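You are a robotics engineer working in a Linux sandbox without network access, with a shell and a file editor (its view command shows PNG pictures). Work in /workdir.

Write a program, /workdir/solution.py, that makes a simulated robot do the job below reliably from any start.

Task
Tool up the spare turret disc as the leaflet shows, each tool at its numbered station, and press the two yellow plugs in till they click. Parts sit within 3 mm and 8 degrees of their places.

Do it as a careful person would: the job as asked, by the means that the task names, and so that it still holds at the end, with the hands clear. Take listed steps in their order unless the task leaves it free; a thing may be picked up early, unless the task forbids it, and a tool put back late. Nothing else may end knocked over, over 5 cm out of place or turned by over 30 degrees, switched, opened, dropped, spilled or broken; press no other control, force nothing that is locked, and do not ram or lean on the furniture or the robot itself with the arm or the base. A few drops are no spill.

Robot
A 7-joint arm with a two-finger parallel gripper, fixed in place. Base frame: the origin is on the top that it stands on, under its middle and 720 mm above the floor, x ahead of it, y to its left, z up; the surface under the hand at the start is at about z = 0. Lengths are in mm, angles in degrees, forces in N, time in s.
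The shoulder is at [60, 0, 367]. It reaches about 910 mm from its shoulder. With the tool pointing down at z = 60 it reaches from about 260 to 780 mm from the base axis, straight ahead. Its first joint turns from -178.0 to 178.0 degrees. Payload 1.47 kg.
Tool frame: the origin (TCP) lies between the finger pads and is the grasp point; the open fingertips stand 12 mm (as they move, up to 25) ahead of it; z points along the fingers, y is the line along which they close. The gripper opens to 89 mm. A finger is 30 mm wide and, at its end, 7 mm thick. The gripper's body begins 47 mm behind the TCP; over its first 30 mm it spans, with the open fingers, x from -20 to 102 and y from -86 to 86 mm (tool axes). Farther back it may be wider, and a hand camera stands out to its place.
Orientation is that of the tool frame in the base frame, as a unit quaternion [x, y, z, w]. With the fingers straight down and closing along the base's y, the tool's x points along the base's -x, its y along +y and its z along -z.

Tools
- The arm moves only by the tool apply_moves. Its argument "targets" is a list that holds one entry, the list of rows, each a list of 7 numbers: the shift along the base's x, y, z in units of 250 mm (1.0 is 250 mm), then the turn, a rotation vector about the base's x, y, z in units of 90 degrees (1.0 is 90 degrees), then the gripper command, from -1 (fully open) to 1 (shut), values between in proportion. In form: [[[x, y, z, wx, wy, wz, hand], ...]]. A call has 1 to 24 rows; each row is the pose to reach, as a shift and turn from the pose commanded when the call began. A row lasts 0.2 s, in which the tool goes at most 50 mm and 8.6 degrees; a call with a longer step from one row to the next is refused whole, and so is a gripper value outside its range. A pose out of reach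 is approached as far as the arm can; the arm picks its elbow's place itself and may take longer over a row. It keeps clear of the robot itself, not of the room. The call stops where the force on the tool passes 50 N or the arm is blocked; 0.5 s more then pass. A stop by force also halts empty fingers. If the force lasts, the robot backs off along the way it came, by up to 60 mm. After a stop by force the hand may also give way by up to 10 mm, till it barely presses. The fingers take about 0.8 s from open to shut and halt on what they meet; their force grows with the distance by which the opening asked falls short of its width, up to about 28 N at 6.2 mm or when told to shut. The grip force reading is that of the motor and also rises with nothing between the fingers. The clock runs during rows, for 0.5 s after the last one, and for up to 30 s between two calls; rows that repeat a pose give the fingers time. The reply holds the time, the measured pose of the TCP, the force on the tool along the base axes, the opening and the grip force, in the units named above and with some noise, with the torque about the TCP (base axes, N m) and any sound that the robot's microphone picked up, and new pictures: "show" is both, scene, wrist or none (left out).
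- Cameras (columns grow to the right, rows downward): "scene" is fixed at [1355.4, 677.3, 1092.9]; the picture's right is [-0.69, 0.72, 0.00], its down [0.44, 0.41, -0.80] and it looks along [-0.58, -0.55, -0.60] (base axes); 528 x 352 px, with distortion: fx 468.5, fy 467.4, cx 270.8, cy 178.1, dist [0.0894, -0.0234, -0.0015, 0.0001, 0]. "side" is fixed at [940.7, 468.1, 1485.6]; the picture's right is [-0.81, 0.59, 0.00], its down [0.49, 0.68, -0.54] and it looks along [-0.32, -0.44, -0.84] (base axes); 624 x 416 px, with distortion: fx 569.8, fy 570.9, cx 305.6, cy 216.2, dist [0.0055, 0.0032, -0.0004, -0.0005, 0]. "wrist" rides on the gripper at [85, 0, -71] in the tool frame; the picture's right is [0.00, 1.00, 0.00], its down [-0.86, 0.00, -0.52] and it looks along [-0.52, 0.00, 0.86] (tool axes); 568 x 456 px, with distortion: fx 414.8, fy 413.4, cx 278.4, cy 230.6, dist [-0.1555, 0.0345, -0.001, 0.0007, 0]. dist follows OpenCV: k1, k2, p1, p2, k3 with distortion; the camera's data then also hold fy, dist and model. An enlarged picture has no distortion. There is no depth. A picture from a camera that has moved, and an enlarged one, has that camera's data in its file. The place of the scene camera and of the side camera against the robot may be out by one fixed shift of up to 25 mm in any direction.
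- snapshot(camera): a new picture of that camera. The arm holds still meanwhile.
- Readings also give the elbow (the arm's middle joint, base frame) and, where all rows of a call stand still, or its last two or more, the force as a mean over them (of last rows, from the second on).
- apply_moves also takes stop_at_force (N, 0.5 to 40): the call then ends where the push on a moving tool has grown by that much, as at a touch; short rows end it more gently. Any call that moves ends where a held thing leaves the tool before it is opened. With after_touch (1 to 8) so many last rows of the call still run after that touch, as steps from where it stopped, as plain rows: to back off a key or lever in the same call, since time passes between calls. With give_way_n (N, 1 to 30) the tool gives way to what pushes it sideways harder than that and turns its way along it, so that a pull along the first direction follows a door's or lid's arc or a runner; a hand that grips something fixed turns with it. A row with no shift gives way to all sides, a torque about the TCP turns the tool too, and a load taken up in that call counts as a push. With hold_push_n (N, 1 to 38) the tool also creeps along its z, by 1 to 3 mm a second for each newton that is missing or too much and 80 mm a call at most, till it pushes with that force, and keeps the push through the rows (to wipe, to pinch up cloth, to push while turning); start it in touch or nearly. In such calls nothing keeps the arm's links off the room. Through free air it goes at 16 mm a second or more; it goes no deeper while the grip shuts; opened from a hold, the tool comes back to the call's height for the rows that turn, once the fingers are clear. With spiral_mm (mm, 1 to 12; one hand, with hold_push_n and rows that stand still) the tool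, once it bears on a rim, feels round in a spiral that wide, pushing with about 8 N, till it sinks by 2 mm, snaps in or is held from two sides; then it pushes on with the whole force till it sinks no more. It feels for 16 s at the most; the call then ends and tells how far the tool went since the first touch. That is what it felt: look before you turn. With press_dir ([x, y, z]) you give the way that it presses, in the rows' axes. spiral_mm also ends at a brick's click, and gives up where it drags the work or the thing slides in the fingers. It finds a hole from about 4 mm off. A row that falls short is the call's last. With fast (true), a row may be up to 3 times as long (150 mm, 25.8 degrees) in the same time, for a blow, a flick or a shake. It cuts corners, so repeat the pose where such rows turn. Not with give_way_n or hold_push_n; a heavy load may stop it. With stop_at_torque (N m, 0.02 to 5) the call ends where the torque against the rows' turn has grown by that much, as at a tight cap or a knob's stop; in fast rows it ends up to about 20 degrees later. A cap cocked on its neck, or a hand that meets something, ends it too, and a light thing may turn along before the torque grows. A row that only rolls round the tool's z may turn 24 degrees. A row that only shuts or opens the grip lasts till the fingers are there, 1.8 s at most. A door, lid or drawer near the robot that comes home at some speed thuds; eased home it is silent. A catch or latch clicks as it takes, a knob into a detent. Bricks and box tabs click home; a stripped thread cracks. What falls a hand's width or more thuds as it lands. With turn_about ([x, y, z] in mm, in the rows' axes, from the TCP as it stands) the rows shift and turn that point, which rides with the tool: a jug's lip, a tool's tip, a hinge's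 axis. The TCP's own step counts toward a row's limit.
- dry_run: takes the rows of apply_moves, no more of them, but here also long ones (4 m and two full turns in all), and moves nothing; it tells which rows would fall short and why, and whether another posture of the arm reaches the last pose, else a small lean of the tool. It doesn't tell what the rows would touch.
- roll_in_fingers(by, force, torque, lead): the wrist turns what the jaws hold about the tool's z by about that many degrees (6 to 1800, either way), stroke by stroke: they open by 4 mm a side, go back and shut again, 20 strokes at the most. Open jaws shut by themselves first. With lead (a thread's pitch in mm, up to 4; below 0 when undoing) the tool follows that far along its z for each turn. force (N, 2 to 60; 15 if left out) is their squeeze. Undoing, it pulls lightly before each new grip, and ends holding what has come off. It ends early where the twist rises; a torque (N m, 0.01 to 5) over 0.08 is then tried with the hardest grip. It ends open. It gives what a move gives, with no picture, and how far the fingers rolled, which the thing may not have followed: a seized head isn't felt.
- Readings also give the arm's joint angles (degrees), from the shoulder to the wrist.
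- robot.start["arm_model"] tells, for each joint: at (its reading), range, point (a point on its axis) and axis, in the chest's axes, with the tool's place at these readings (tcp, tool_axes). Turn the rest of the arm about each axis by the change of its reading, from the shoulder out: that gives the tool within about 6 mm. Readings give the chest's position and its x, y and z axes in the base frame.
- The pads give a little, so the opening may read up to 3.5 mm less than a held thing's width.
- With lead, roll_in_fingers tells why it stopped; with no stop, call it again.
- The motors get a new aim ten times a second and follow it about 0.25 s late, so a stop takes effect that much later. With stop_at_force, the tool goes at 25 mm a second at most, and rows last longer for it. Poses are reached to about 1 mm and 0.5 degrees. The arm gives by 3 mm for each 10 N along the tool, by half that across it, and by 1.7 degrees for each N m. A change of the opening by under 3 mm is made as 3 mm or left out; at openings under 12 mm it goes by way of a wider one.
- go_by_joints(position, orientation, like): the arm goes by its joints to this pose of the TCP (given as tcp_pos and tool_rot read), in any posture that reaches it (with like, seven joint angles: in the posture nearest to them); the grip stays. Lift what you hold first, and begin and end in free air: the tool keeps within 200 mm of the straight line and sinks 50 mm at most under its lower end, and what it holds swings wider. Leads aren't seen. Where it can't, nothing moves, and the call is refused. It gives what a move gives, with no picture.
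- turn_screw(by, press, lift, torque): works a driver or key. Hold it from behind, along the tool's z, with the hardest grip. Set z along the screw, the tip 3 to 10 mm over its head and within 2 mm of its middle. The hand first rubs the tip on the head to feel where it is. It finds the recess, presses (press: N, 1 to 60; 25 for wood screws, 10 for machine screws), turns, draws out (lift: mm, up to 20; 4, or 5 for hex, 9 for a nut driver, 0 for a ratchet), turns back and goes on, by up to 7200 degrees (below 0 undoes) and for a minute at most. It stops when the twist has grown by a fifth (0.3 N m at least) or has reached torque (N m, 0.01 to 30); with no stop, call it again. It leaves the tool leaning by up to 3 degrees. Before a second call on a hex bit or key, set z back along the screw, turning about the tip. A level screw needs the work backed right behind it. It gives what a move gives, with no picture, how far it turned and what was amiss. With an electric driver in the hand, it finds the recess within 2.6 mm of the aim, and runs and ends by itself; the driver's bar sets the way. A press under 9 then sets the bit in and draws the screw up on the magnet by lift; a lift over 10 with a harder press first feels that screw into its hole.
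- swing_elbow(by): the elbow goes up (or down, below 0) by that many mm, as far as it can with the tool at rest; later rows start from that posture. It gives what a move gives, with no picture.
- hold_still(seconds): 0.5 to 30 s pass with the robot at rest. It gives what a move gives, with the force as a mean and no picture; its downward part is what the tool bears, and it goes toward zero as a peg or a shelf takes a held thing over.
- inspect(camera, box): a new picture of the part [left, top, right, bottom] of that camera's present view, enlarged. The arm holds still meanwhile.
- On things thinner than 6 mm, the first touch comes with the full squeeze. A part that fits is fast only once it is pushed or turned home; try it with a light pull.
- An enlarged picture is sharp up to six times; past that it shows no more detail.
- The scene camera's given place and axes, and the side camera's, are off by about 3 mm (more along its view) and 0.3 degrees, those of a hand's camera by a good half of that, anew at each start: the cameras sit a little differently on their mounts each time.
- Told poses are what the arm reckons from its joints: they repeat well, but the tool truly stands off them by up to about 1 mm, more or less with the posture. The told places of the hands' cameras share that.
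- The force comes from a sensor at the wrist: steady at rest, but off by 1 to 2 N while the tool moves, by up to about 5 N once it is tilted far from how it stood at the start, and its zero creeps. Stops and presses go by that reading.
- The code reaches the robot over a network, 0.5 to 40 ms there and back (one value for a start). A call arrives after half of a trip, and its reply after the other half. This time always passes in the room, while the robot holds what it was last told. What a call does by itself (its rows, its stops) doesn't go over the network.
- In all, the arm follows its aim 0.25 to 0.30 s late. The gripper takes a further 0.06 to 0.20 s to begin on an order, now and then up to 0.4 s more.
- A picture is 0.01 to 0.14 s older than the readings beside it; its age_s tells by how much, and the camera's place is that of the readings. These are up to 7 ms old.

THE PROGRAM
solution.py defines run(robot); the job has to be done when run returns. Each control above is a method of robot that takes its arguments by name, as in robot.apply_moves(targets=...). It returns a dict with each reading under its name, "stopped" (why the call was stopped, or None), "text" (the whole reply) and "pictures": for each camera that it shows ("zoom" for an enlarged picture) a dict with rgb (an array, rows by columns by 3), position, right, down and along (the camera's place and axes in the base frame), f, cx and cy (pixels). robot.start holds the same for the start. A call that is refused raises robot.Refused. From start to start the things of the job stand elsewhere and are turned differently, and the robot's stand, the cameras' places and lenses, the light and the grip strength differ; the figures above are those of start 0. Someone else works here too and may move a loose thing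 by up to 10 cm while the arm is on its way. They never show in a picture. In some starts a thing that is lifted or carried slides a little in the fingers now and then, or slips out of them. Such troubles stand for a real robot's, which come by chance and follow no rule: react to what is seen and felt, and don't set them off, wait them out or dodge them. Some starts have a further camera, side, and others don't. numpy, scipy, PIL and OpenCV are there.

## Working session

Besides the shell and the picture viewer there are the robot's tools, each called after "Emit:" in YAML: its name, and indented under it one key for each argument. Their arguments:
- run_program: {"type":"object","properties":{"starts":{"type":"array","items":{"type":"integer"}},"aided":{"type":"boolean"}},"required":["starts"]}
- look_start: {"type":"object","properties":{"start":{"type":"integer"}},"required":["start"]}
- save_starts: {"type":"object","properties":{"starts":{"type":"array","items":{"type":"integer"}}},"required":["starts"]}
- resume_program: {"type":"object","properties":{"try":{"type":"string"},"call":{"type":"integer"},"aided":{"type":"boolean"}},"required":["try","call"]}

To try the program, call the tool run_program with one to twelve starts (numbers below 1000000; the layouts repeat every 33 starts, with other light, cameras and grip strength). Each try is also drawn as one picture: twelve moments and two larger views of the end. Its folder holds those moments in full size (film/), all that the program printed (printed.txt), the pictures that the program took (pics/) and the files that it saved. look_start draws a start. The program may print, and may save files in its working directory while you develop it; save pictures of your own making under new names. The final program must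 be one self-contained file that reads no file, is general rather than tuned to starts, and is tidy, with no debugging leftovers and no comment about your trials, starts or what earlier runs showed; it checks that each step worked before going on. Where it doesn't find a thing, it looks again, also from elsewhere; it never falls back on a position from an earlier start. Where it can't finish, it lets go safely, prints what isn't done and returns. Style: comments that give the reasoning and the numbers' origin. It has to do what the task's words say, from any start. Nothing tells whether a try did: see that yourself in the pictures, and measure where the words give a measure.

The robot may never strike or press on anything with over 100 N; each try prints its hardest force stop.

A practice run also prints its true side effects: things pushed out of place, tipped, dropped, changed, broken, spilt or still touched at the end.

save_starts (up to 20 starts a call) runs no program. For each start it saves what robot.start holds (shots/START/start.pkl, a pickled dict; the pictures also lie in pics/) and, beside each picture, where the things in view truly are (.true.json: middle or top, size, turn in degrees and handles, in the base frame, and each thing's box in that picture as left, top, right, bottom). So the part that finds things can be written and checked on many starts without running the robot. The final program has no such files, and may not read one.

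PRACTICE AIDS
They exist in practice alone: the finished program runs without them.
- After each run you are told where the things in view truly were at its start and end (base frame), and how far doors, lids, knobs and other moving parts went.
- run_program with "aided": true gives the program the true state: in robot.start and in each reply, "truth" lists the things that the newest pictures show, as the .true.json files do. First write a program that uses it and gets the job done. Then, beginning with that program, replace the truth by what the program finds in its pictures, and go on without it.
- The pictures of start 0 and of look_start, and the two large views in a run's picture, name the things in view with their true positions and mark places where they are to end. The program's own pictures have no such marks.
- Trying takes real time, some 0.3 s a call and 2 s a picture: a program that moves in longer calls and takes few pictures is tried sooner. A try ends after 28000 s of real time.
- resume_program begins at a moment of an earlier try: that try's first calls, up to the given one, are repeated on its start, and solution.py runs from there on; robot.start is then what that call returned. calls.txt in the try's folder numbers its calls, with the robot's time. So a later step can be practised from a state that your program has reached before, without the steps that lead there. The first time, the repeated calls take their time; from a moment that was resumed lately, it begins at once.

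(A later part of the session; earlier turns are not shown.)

View /workdir/v/m.png

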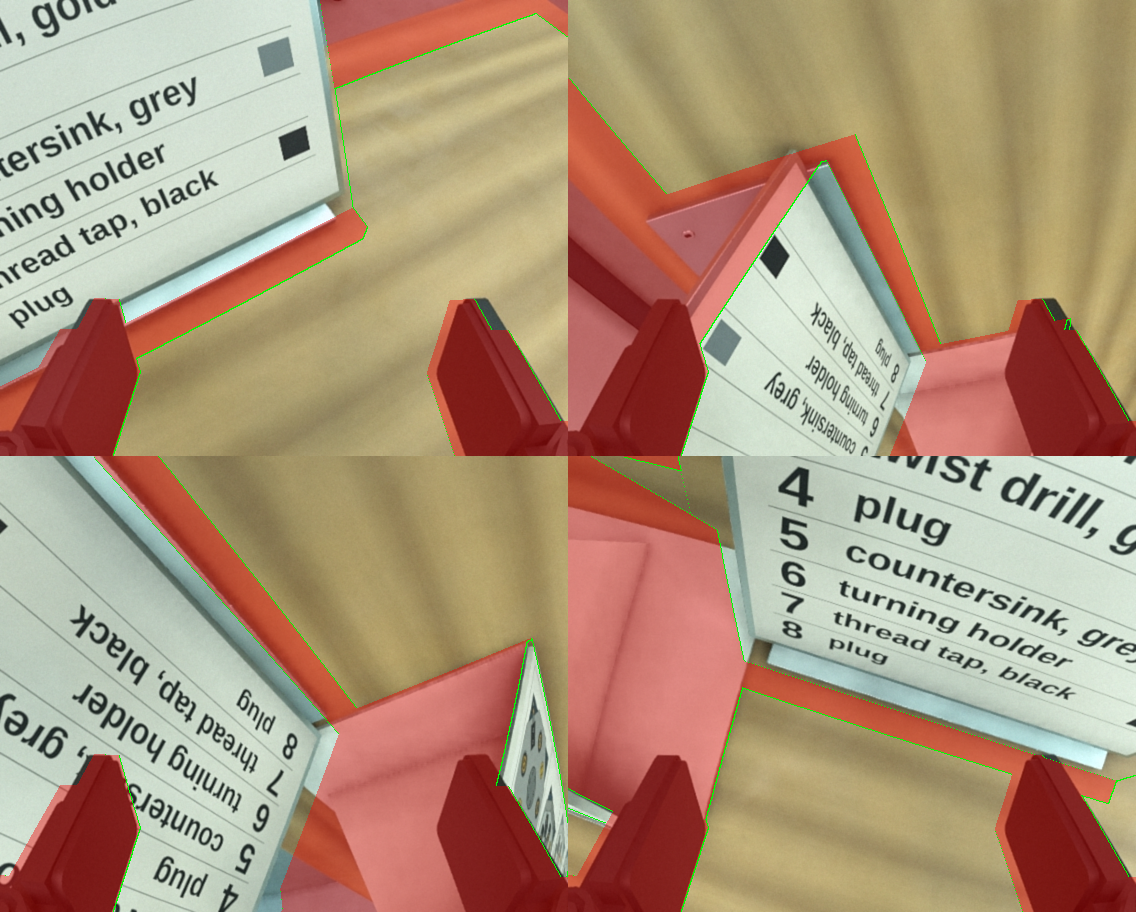

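```bash
cd /workdir && wc -l src/* && cat build.sh
```

```text
   331 src/10_geom.py
   178 src/20_models.py
   322 src/30_vision.py
   221 src/35_scene.py
   180 src/40_arm.py
   204 src/50_plan.py
   492 src/60_job.py
    79 src/90_dev.py
    21 src/collect1.py
    47 src/explore_lib.py
  2075 total
#!/bin/bash
# build.sh dev | final
cd /workdir
if [ "$1" = final ]; then cat src/[0-8][05]_*.py | grep -v '#dev$' > solution.py
else cat src/[0-9][05]_*.py > solution.py; fi
python3 -c "compile(open('solution.py').read(),'solution.py','exec')" && wc -l solution.py
```

```bash
cd /workdir && cat src/60_job.py
```

```text
# ------------------------------------------------------------------- the job

@dataclass(frozen=True)
class Seat:
    """A part's place: the height of its foot when home, and that of the mouth of the hole that it goes in."""
    kind: Kind
    station: int
    foot: float
    mouth: float
    socket: "Seat" = None  # the seat of the part that has that hole; None for the disc itself

    @property
    def depth(self):
        return self.mouth - self.foot

    def __str__(self):
        return f"{self.kind.name} at station {self.station}"


def leaflet_steps():
    """The seats in the leaflet's order; the tool list tells which tool goes where."""
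    tools = {5: COUNTERSINK, 1: SPOT_DRILL, 7: TAP, 3: TWIST_DRILL}  # the short ones first
    plugs = [Seat(PLUG, k, 36, DISC_TOP) for k in (4, 8)]
    squares = [Seat(SQUARE, k, 20, DISC_TOP) for k in (2, 6)]
    rounds = [Seat(ROUND, k, 20, DISC_TOP) for k in tools]
    sleeves = [Seat(SLEEVE, holder.station, 58, 84, holder) for holder in rounds]
    return plugs + squares + rounds + sleeves + [Seat(tools[s.station], s.station, 56, 96, s) for s in sleeves]


SEATS = leaflet_steps()


class Job:
    def __init__(self, robot):
        self.arm, self.scene = Arm(robot), Scene()
        self.random = np.random.default_rng(0)
        self.surveys = 0
        self.setbacks = []  # where parts were when an attempt on them failed
        self.pressed = set()  # the seats whose plugs have clicked

    def space(self, but=None):
        """The hand keeps above any part that may have been overlooked (87 mm at the most).  When all
        are accounted for, a part is carried as low as it can be, for it has less far to fall."""
        held = self.arm.held
        known = Counter(body.shape for body in self.scene.bodies() + [held] * bool(held))
        overlooked = Counter(seat.kind for seat in SEATS) - known
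        return Space(self.arm.kinematics, self.scene.bodies(but), 30 if held and not overlooked else 95)

    def go(self, tool, joints=None):
        self.arm.travel(tool, self.arm.kinematics.solve(tool[None], joints)[0][0], self.space())

    # Looking

    def survey(self):
        """Pictures of the whole bench from two arcs high above it, from other places each time."""
        shift = wrap(self.surveys * 137.5) / 12
        self.surveys += 1
        self.arm.opening = OPEN
        inner = [(way, 400, 600, 15) for way in (-135, -90, -45, 0, 45)]
        outer = [(way, 600, 560, 28) for way in range(50, -131, -30)]
        pictures = []
        for way, radius, height, pitch in inner[1:] + outer + inner[:1]:
            R = hand_rot(way + shift, pitch)
            eye = self.arm.kinematics.shoulder * [1, 1, 0] + turn(Z, way + shift) @ (radius, 0, height)
            self.go(pose(eye - R @ CAMERA_MOUNT[:3, 3], R))
            pictures.append(self.arm.look())
        return pictures

    def study_disc(self, height):
        """Pictures of the disc from three sides."""
        self.arm.opening = OPEN
        above, pictures = self.scene.disc.pose[:3, 3] + height * Z, []
        for side in (-120, 0, 120):
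            self.go(pose(above, hand_rot(heading(above - self.arm.kinematics.shoulder) + side)))
            pictures.append(self.arm.look())
        return pictures

    def get_bearings(self):
        """Finds the fixtures, the disc's numbers, the camera's true seat and the parts."""
        scene, pictures = self.scene, []
        self.arm.rise(100)
        for _ in range(3):
            pictures += self.survey()
            if scene.find_fixtures(pictures):
                break
        if not scene.disc:
            raise Trouble("the turret disc was not found")
        close = self.study_disc(250)
        disc = seat_camera(pictures[::2] + close, scene.disc, lambda: scene.windows(close, scene.disc))
        note("disc z", disc.pose[2, 3]) #dev
        scene.disc, lead = read_numbers(Body(DISC, raised(disc.pose, -disc.pose[2, 3])), close)
        note("disc", scene.disc.pose[:3, 3], heading(scene.disc.pose[:3, 0]), lead, self.arm.camera.seat[:3, 3]) #dev
        if lead < 0.1:  # a clear reading leads by about 0.3
            scene.disc, _ = read_numbers(scene.disc, self.study_disc(200))
        scene.refit_fixtures(pictures + close)
        scene.find_parts(pictures + close, scene.cells(4))
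        keep(self, "survey", pictures + close, scene.disc.middle) #dev
        report(self, "survey") #dev

    def look_closely(self, about):
        self.arm.opening = OPEN
        pictures = []
        for tool, joints in self.space().viewpoints(about, self.arm.joints, self.random):
            self.go(tool, joints)
            pictures.append(self.arm.look())
        keep(self, "close", pictures, about) #dev
        if pictures:
            self.scene.revise(pictures, about, 110)
        self.claim_seats()
        report(self, "close", about, 60) #dev

    def search(self):
        """Forgets the loose parts and looks for them afresh."""
        pictures = self.survey()
        self.scene.loose = []
        keep(self, "search", pictures, self.scene.disc.middle) #dev
        self.scene.find_parts(pictures, self.scene.cells(4))
        report(self, "search") #dev

    def setbacks_at(self, part):
        return sum(norm((spot - part.middle)[:2]) < 40 for spot in self.setbacks)

    def find(self, kind):
        """The handiest loose part of a kind, just seen from close by; None if there is none."""
        def awkwardness(part):
            crowd = sum(norm(other.middle - part.middle) < 80 for other in self.scene.loose)
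            return 3 * self.setbacks_at(part) + (part.pose[2, 2] < 0.9) + crowd + 10 * max(0.5 - part.agreement, 0)

        def candidates():
            return [body for body in self.scene.loose if body.shape is kind and self.setbacks_at(body) < 5]

        for _ in range(6):
            if not candidates():
                break
            about = min(candidates(), key=awkwardness).middle
            self.look_closely(about)
            for part in candidates():
                if norm(part.middle - about) < 40:
                    return part
        return None

    # Keeping track of the seats

    def home(self, seat):
        """The seat's part as it is to be: square holders with the tip outward."""
        T = self.scene.disc.pose @ pose(on_disc(seat.station), turn(Z, 45 * (seat.station - 1)))
        if seat.socket:
            T[:2, 3] = self.scene.seated[seat.socket].pose[:2, 3]
        T[2, 3] = seat.foot
        return Body(seat.kind, T)

    def is_due(self, seat):
        return seat not in self.scene.seated and (not seat.socket or seat.socket in self.scene.seated)

    def claim_seats(self):
        """Counts as seated the loose parts that are seen to be home, within the task's 3 mm and 8 degrees."""
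        for seat in SEATS:
            if self.is_due(seat) and (seat.kind is not PLUG or seat in self.pressed):
                home = self.home(seat)
                for part in [body for body in self.scene.loose if body.shape is seat.kind]:
                    axes = [2] if seat.kind.turned else [0, 2]
                    if norm(part.middle - home.middle) < 2.8 and angle_between(part.pose.T[axes, :3], home.pose.T[axes, :3]).max() < 6:
                        self.scene.loose.remove(part)
                        self.scene.seated[seat] = home
                        note("claimed", seat) #dev
                        break

    def doubt(self, seat):
        """Takes a seat's part and those in it for loose, till a close look has shown where they are."""
        about = self.scene.seated[seat].middle
        for other in SEATS[SEATS.index(seat):]:
            if other.station == seat.station and other in self.scene.seated:
                self.scene.loose.append(self.scene.seated.pop(other))
        self.look_closely(about)

    def check_seats(self):
        """Looks at the whole disc once more, for a part may have been disturbed since it was seated."""
        pictures = self.study_disc(290)
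        keep(self, "final", pictures, self.scene.disc.middle) #dev
        for seat in SEATS:
            part = self.scene.seated.get(seat)
            if part:
                agreement, _ = agreement_of(part, self.scene.windows(pictures, part))
                note("final", seat, agreement, truth_near(part.pose)) #dev
                if agreement < 0.15:
                    self.doubt(seat)

    # Planning

    def seat_site(self, seat, space):
        """A part is let go only when 12 mm of it are in the hole.  The hand then springs by up to 2 mm."""
        return Site(space, self.home(seat), seat.depth - 12, headroom=3.5)

    def whim(self, part):
        return lambda count: 0.3 * self.setbacks_at(part) * self.random.random(count)

    def table_sites(self, kind, space):
        """For each of a few free spots: the sites of a part standing there, or lying there in several ways."""
        for spot in space.free_spots(self.scene.table, self.scene.disc.middle):
            poses = [pose(spot, turn(Z, yaw) @ rest) @ pose(-kind.middle) for rest in kind.rests
                     for yaw in range(0, 360, 360 if kind.turned and rest[2, 2] > 0.99 else 45) if rest[2, 2] > 0.99 or abs(rest[2, 2]) < 0.6]
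            yield [Site(space, Body(kind, raised(T, -place(T, kind.corners)[:, 2].min()))) for T in poses]

    def plan(self, part, seat=None):
        """A transfer of the part to its seat or, failing that, to a spot where it can be taken better; and which it is.

        Without a seat, the part is only to be put out of the way.
        """
        space, whim = self.space(but=part), self.whim(part)
        start, end = Site(space, part), seat and self.seat_site(seat, space)
        best = direct = best_transfer(start, end, whim) if seat else Transfer(np.inf)
        least = direct.cost
        note("direct", direct.cost) #dev
        for sites in self.table_sites(part.shape, space):
            if least < (7 if best is direct else 10):
                break
            for between in sites:
                first = best_transfer(start, between, whim, min(least - 2, 9))
                cost = first.cost + (min(best_transfer(between, end, whim).cost, 12) if seat and first.hold else 2)
                if cost < least:
                    best, least = first, cost
            note("by way of the table", best.cost, least) #dev
        return best, best is direct

    # Handling

    def pick(self, part, transfer):
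        arm, reach, name = self.arm, transfer.start, part.shape.name
        grasp = inverse(reach.part.pose) @ reach.tool
        note("grasp", transfer.hold.width, grasp[:3, 3], "lean", angle_between(reach.tool[:3, 2], -Z), angle_between(transfer.end.tool[:3, 2], -Z), "gap", reach.gap, transfer.end.gap, "short", transfer.end.short, reach.joints, transfer.end.joints) #dev
        arm.opening = reach.gap
        self.go(raised(reach.tool, 80), reach.joints)
        # A last look, for the part may have been moved meanwhile.
        picture = arm.look()
        keep(self, "hover", [picture], part.middle) #dev
        windows, seen = self.scene.windows([picture], part), reach.part
        if windows:
            seen, matched, _ = fit_edges(seen, windows, (1.5, 1.5, 0, 0, 0, 2), (6, 4, 3, 2))
            agreement, area = agreement_of(seen, windows)
            note("hover", seen.middle - part.middle, matched, agreement, area, truth_near(pose(part.middle))) #dev
            if area > 100 and agreement < 0.4 * part.agreement and matched < 0.25 and not self.setbacks_at(part):
                raise Trouble(f"the {name} is no longer where it was")
        tool = seen.pose @ grasp
        arm.follow(np.array([raised(tool, 65), tool]), stop_at_force=7)
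        if not arm.is_at(tool):
            raise Trouble(f"the hand met something on its way down to the {name}")
        off = place(inverse(arm.tool), tool[:3, 3]) * [1, 0, 1]
        arm.set_gap(0)
        note("gap", arm.gap, off) #dev
        if not -4 < arm.gap - transfer.hold.width < 2:  # the pads give a little
            arm.set_gap(reach.gap)
            raise Trouble(f"the fingers did not get hold of the {name}")
        self.scene.loose.remove(part)
        arm.held = Body(part.shape, pose(off) @ inverse(grasp))
        arm.rise(35)

    def see_held(self, picture):
        """Finds how the part really sits in the fingers.

        One picture hardly shows a shift along its line of sight.  So the fit is free only in what the
        part's weight can do to it: a slide downward, and a swing between the pads.
        """
        arm, tool = self.arm, picture.hand.pose
        kind, expected = arm.held.shape, tool @ arm.held.pose
        windows = self.scene.windows([picture], Body(kind, expected))
        middle, axis = place(expected, kind.middle), tool[:3, 1]
        pinch = place(tool, (finger_tip(arm.gap) - 12) * Z)
        slide = np.concatenate([unit(axis * axis[2] - Z), np.zeros(3)])
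        swung = np.concatenate([np.radians(np.cross(axis, middle - pinch)), axis])
        slack = np.column_stack([np.kron(np.eye(2), tool[:3, :3])[:, :4] * (0.8, 0.4, 0.8, 0.3), 1.5 * slide, 2 * swung])
        fits = []
        for down, angle in grid((0, 4, 8, 13), (0, -6, 6, -13, 13, -22, 22)):
            guess = Body(kind, nudged(expected, middle, down * slide + angle * swung))
            part, matched, _ = fit_edges(guess, windows, slack, (7, 5, 3, 2))
            # Only a clearly better match shows that it has moved.
            fits.append((matched + agreement_of(part, windows)[0] / 2 - 0.1 * bool(fits) - (down + abs(angle)) / 200, part))
            if len(fits) == 1: first = (matched, agreement_of(part, windows)) #dev
            if len(fits) == 1 and matched > 0.8:
                break
        _, part = max(fits, key=lambda fit: fit[0])
        note("held", first, "choice", np.argmax([f[0] for f in fits]), max(f[0] for f in fits) - fits[0][0], "moved", part.middle - middle, rotation_vector((part.pose @ inverse(expected))[:3, :3]) @ axis, "ERR", truth_error(part)) #dev
        arm.held = Body(kind, inverse(tool) @ part.pose)
        return part

    def see_hole(self, seat, picture, part):
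        """The middle of the seat's hole, as this picture shows it."""
        scene, mouth = self.scene, self.home(seat).pose[:3, 3]
        socket = scene.seated[seat.socket] if seat.socket else scene.disc
        windows = windows_on([picture], [*scene.bodies(but=socket), part], socket.middle, socket.shape.radius + 20)
        if windows:
            fitted, matched, _ = fit_edges(socket, windows, (0.8, 0.8, 0, 0, 0, 0.2), (5, 4, 3, 2))
            note("hole", place(fitted.pose @ inverse(socket.pose), mouth) - mouth, matched, agreement_of(fitted, windows)) #dev
            mouth = place(fitted.pose @ inverse(socket.pose), mouth)
        return mouth[:2]

    def insert(self, seat, transfer):
        """Puts the held part into its hole and tells whether it was felt to go right home."""
        arm, reach = self.arm, transfer.end
        goal = reach.part.pose.copy()

        def left():
            return (arm.tool @ arm.held.pose)[2, 3] - seat.foot

        self.go(raised(goal, seat.depth + 25) @ inverse(arm.held.pose), reach.joints)
        for _ in range(4):
            for above in (10, 5):
                picture = arm.look()
                keep(self, "held", [picture], goal[:3, 3]) #dev
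                goal[:2, 3] = self.see_hole(seat, picture, self.see_held(picture))
                arm.follow(raised(goal, seat.depth + above) @ inverse(arm.held.pose))
            # The part may sit otherwise than planned, and the hand have to stop elsewhere.
            site, tool = self.seat_site(seat, self.space()), goal @ inverse(arm.held.pose)
            short = site.shortfall(tool[None], transfer.hold.width, transfer.hold.width + 10, 1, False)[0]
            note("aim", (arm.tool @ arm.held.pose - goal)[:2, 3], "short", short) #dev
            if short > site.may_drop + 4:
                raise Trouble(f"the {seat.kind.name} has turned too far in the fingers")
            arm.sink(left() - (short if short > 1 else -3), 8)
            note("left", left(), truth_near(goal)) #dev
            if left() > seat.depth + 3:
                # It has met the rim sooner than it should: it hangs that much lower than it seemed to.
                arm.held = Body(seat.kind, inverse(arm.tool) @ raised(arm.tool @ arm.held.pose, seat.depth - left()))
            elif left() > seat.depth - 4:
                arm.push(8, spiral_mm=4)
                note("left after spiral", left()) #dev
            if left() < seat.depth - 4:
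                break
            arm.rise(20)
        else:
            raise Trouble(f"the {seat.kind.name} did not find its hole")
        # Twisting frees a part that sticks, and lets a square holder's pin find its hole.
        for swing_by in (3, 6):
            if seat.kind is not PLUG and left() > short + 2:
                arm.push(8, swing_by * np.array([0.5, 1, 0.5, 0, -0.5, -1, -0.5, 0, 0, 0]), give_way_n=2,
                         turn_about=((goal - arm.tool)[:3, 3] * [1, 1, 0]).tolist())
                note("left after twist", left()) #dev
        return abs(left()) < 2.5 and short <= 1

    def press(self, seat):
        """Presses a plug that stands in its hole, and tells whether it is home.

        Shut fingertips on its flat top right it if it is cocked, as long as the hand gives way sideways.
        """
        arm, plug = self.arm, self.scene.seated[seat]
        site, top = Site(self.space(but=plug), plug), seat.foot + PLUG.length + finger_tip(0)
        tools = pose((*plug.middle[:2], top), hand_rot(np.arange(0, 360, 15)))
        joints, cost = site.space.postures(tools)
        cost += abs(joints - arm.joints).max(1) / 100 + 10 * site.shortfall(tools, 0, 0, 5, False)
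        if cost.min() > 10:
            return False
        arm.opening, clicks = 0, arm.clicks
        self.go(raised(tools[cost.argmin()], 20), joints[cost.argmin()])
        arm.sink(24, 4)
        for force in (22, 28, 28) if arm.stopped else ():  # push fits take up to 24 N
            arm.push(force, give_way_n=2)
            note("pressed", arm.tool[2, 3] - top, arm.clicks - clicks) #dev
            if arm.tool[2, 3] < top + 1.5:
                break
        # It stands 5 mm proud till it clicks.
        home = abs(arm.tool[2, 3] - top) < (2.5 if arm.clicks > clicks else 1.5)
        arm.rise(50)
        arm.set_gap(40)
        return home

    def seat_part(self, seat, transfer):
        self.pressed.discard(seat)
        felt_home = self.insert(seat, transfer)
        self.let_go(transfer.end.gap)
        part = self.scene.seated[seat] = self.home(seat)
        if seat.kind is PLUG:
            felt_home = self.press(seat)
            self.pressed |= {seat} if felt_home else set()
        picture = self.arm.look()
        keep(self, "after", [picture], part.middle) #dev
        agreement, area = agreement_of(part, self.scene.windows([picture], part))
        note("after", felt_home, agreement, area, truth_near(part.pose)) #dev
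        if not felt_home or agreement < 0.25:
            self.doubt(seat)

    def let_go(self, gap):
        self.arm.held = None
        self.arm.set_gap(gap)
        self.arm.follow(raised(self.arm.tool, 75), pace=0.5)

    def set_down(self, reach):
        arm = self.arm
        self.go(raised(reach.part.pose, 40) @ inverse(arm.held.pose), reach.joints)
        picture = arm.look()
        keep(self, "held", [picture], reach.part.middle) #dev
        self.see_held(picture)
        arm.follow(raised(reach.part.pose, 12) @ inverse(arm.held.pose))
        arm.sink(18, 4)
        self.scene.loose.append(Body(arm.held.shape, arm.tool @ arm.held.pose))
        self.let_go(reach.gap)

    def put_aside(self):
        """Sets the held part down on a free spot as it hangs, turned with the arm's first joint."""
        arm = self.arm
        spot = next(self.space().free_spots(self.scene.table, self.scene.disc.middle))
        shoulder, T = arm.kinematics.shoulder, arm.tool @ arm.held.pose
        T = pose(spot, turn(Z, heading(spot - shoulder) - heading(T[:3, 3] - shoulder)) @ T[:3, :3]) @ pose(-arm.held.shape.middle)
        part = Body(arm.held.shape, raised(T, -place(T, arm.held.shape.corners)[:, 2].min()))
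        self.set_down(Reach(part, None, None, min(arm.gap + 18, OPEN), 0))

    def clear_round(self, place, but):
        """Moves the loose part that is nearest to a place out of the way, and tells whether there was one."""
        near = [b for b in self.scene.loose if b is not but and norm((b.middle - place)[:2]) < 90]
        for other in sorted(near, key=lambda b: norm(b.middle - place)):
            transfer, _ = self.plan(other)
            if transfer.hold:
                self.pick(other, transfer)
                self.set_down(transfer.end)
                return True
        return False

    # The whole

    def attempt(self, seat, part):
        """One grasp toward getting this part into this seat."""
        home = self.home(seat)
        others = Relief([body for body in self.scene.loose if body is not part], 2)
        if others.room(place(home.pose, seat.kind.shell)) < 0:
            self.look_closely(home.middle)
            self.clear_round(home.middle, None)
            return
        transfer, direct = self.plan(part, seat)
        if not transfer.hold:
            if not self.clear_round(part.middle, part):
                raise Trouble(f"the hand can't get at the {seat.kind.name}")
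            return
        self.pick(part, transfer)
        if direct:
            self.seat_part(seat, transfer)
        else:
            self.set_down(transfer.end)

    def recover(self, trouble):
        """Gets the hand free and empty, and looks for a part that has fallen."""
        for _ in range(3):
            try:
                self.arm.rise(50)
                if self.arm.held:
                    self.put_aside()
                if trouble.fell_at is not None:
                    self.look_closely(trouble.fell_at * [1, 1, 0] + 30 * Z)
                return
            except Trouble as further:
                note("FURTHER TROUBLE", further) #dev
                trouble = further if further.fell_at is not None else trouble

    def fill(self, seat):
        searches = 0
        for _ in range(8):
            if not self.is_due(seat):
                return
            note("====", seat) #dev
            part = None
            try:
                part = self.find(seat.kind)
                if part:
                    self.attempt(seat, part)
                elif searches < 2 and self.is_due(seat):
                    searches += 1
                    self.search()
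                else:
                    return
            except Trouble as trouble:
                print(f"{seat}: {trouble}")
                note("TROUBLE", trouble) #dev
                self.setbacks += [part.middle] if part else []
                self.recover(trouble)

    def work(self):
        self.get_bearings()
        for _ in range(2):
            for seat in SEATS:
                self.fill(seat)
            self.check_seats()
            if len(self.scene.seated) == len(SEATS):
                break


def run(robot):
    job = Job(robot)
    try:
        job.work()
    except Trouble as trouble:
        print(f"Stopped: {trouble}")
        job.recover(trouble)
    missing = [str(seat) for seat in SEATS if seat not in job.scene.seated]
    print("Not done: " + ", ".join(missing) if missing else "The disc is tooled up.")
```

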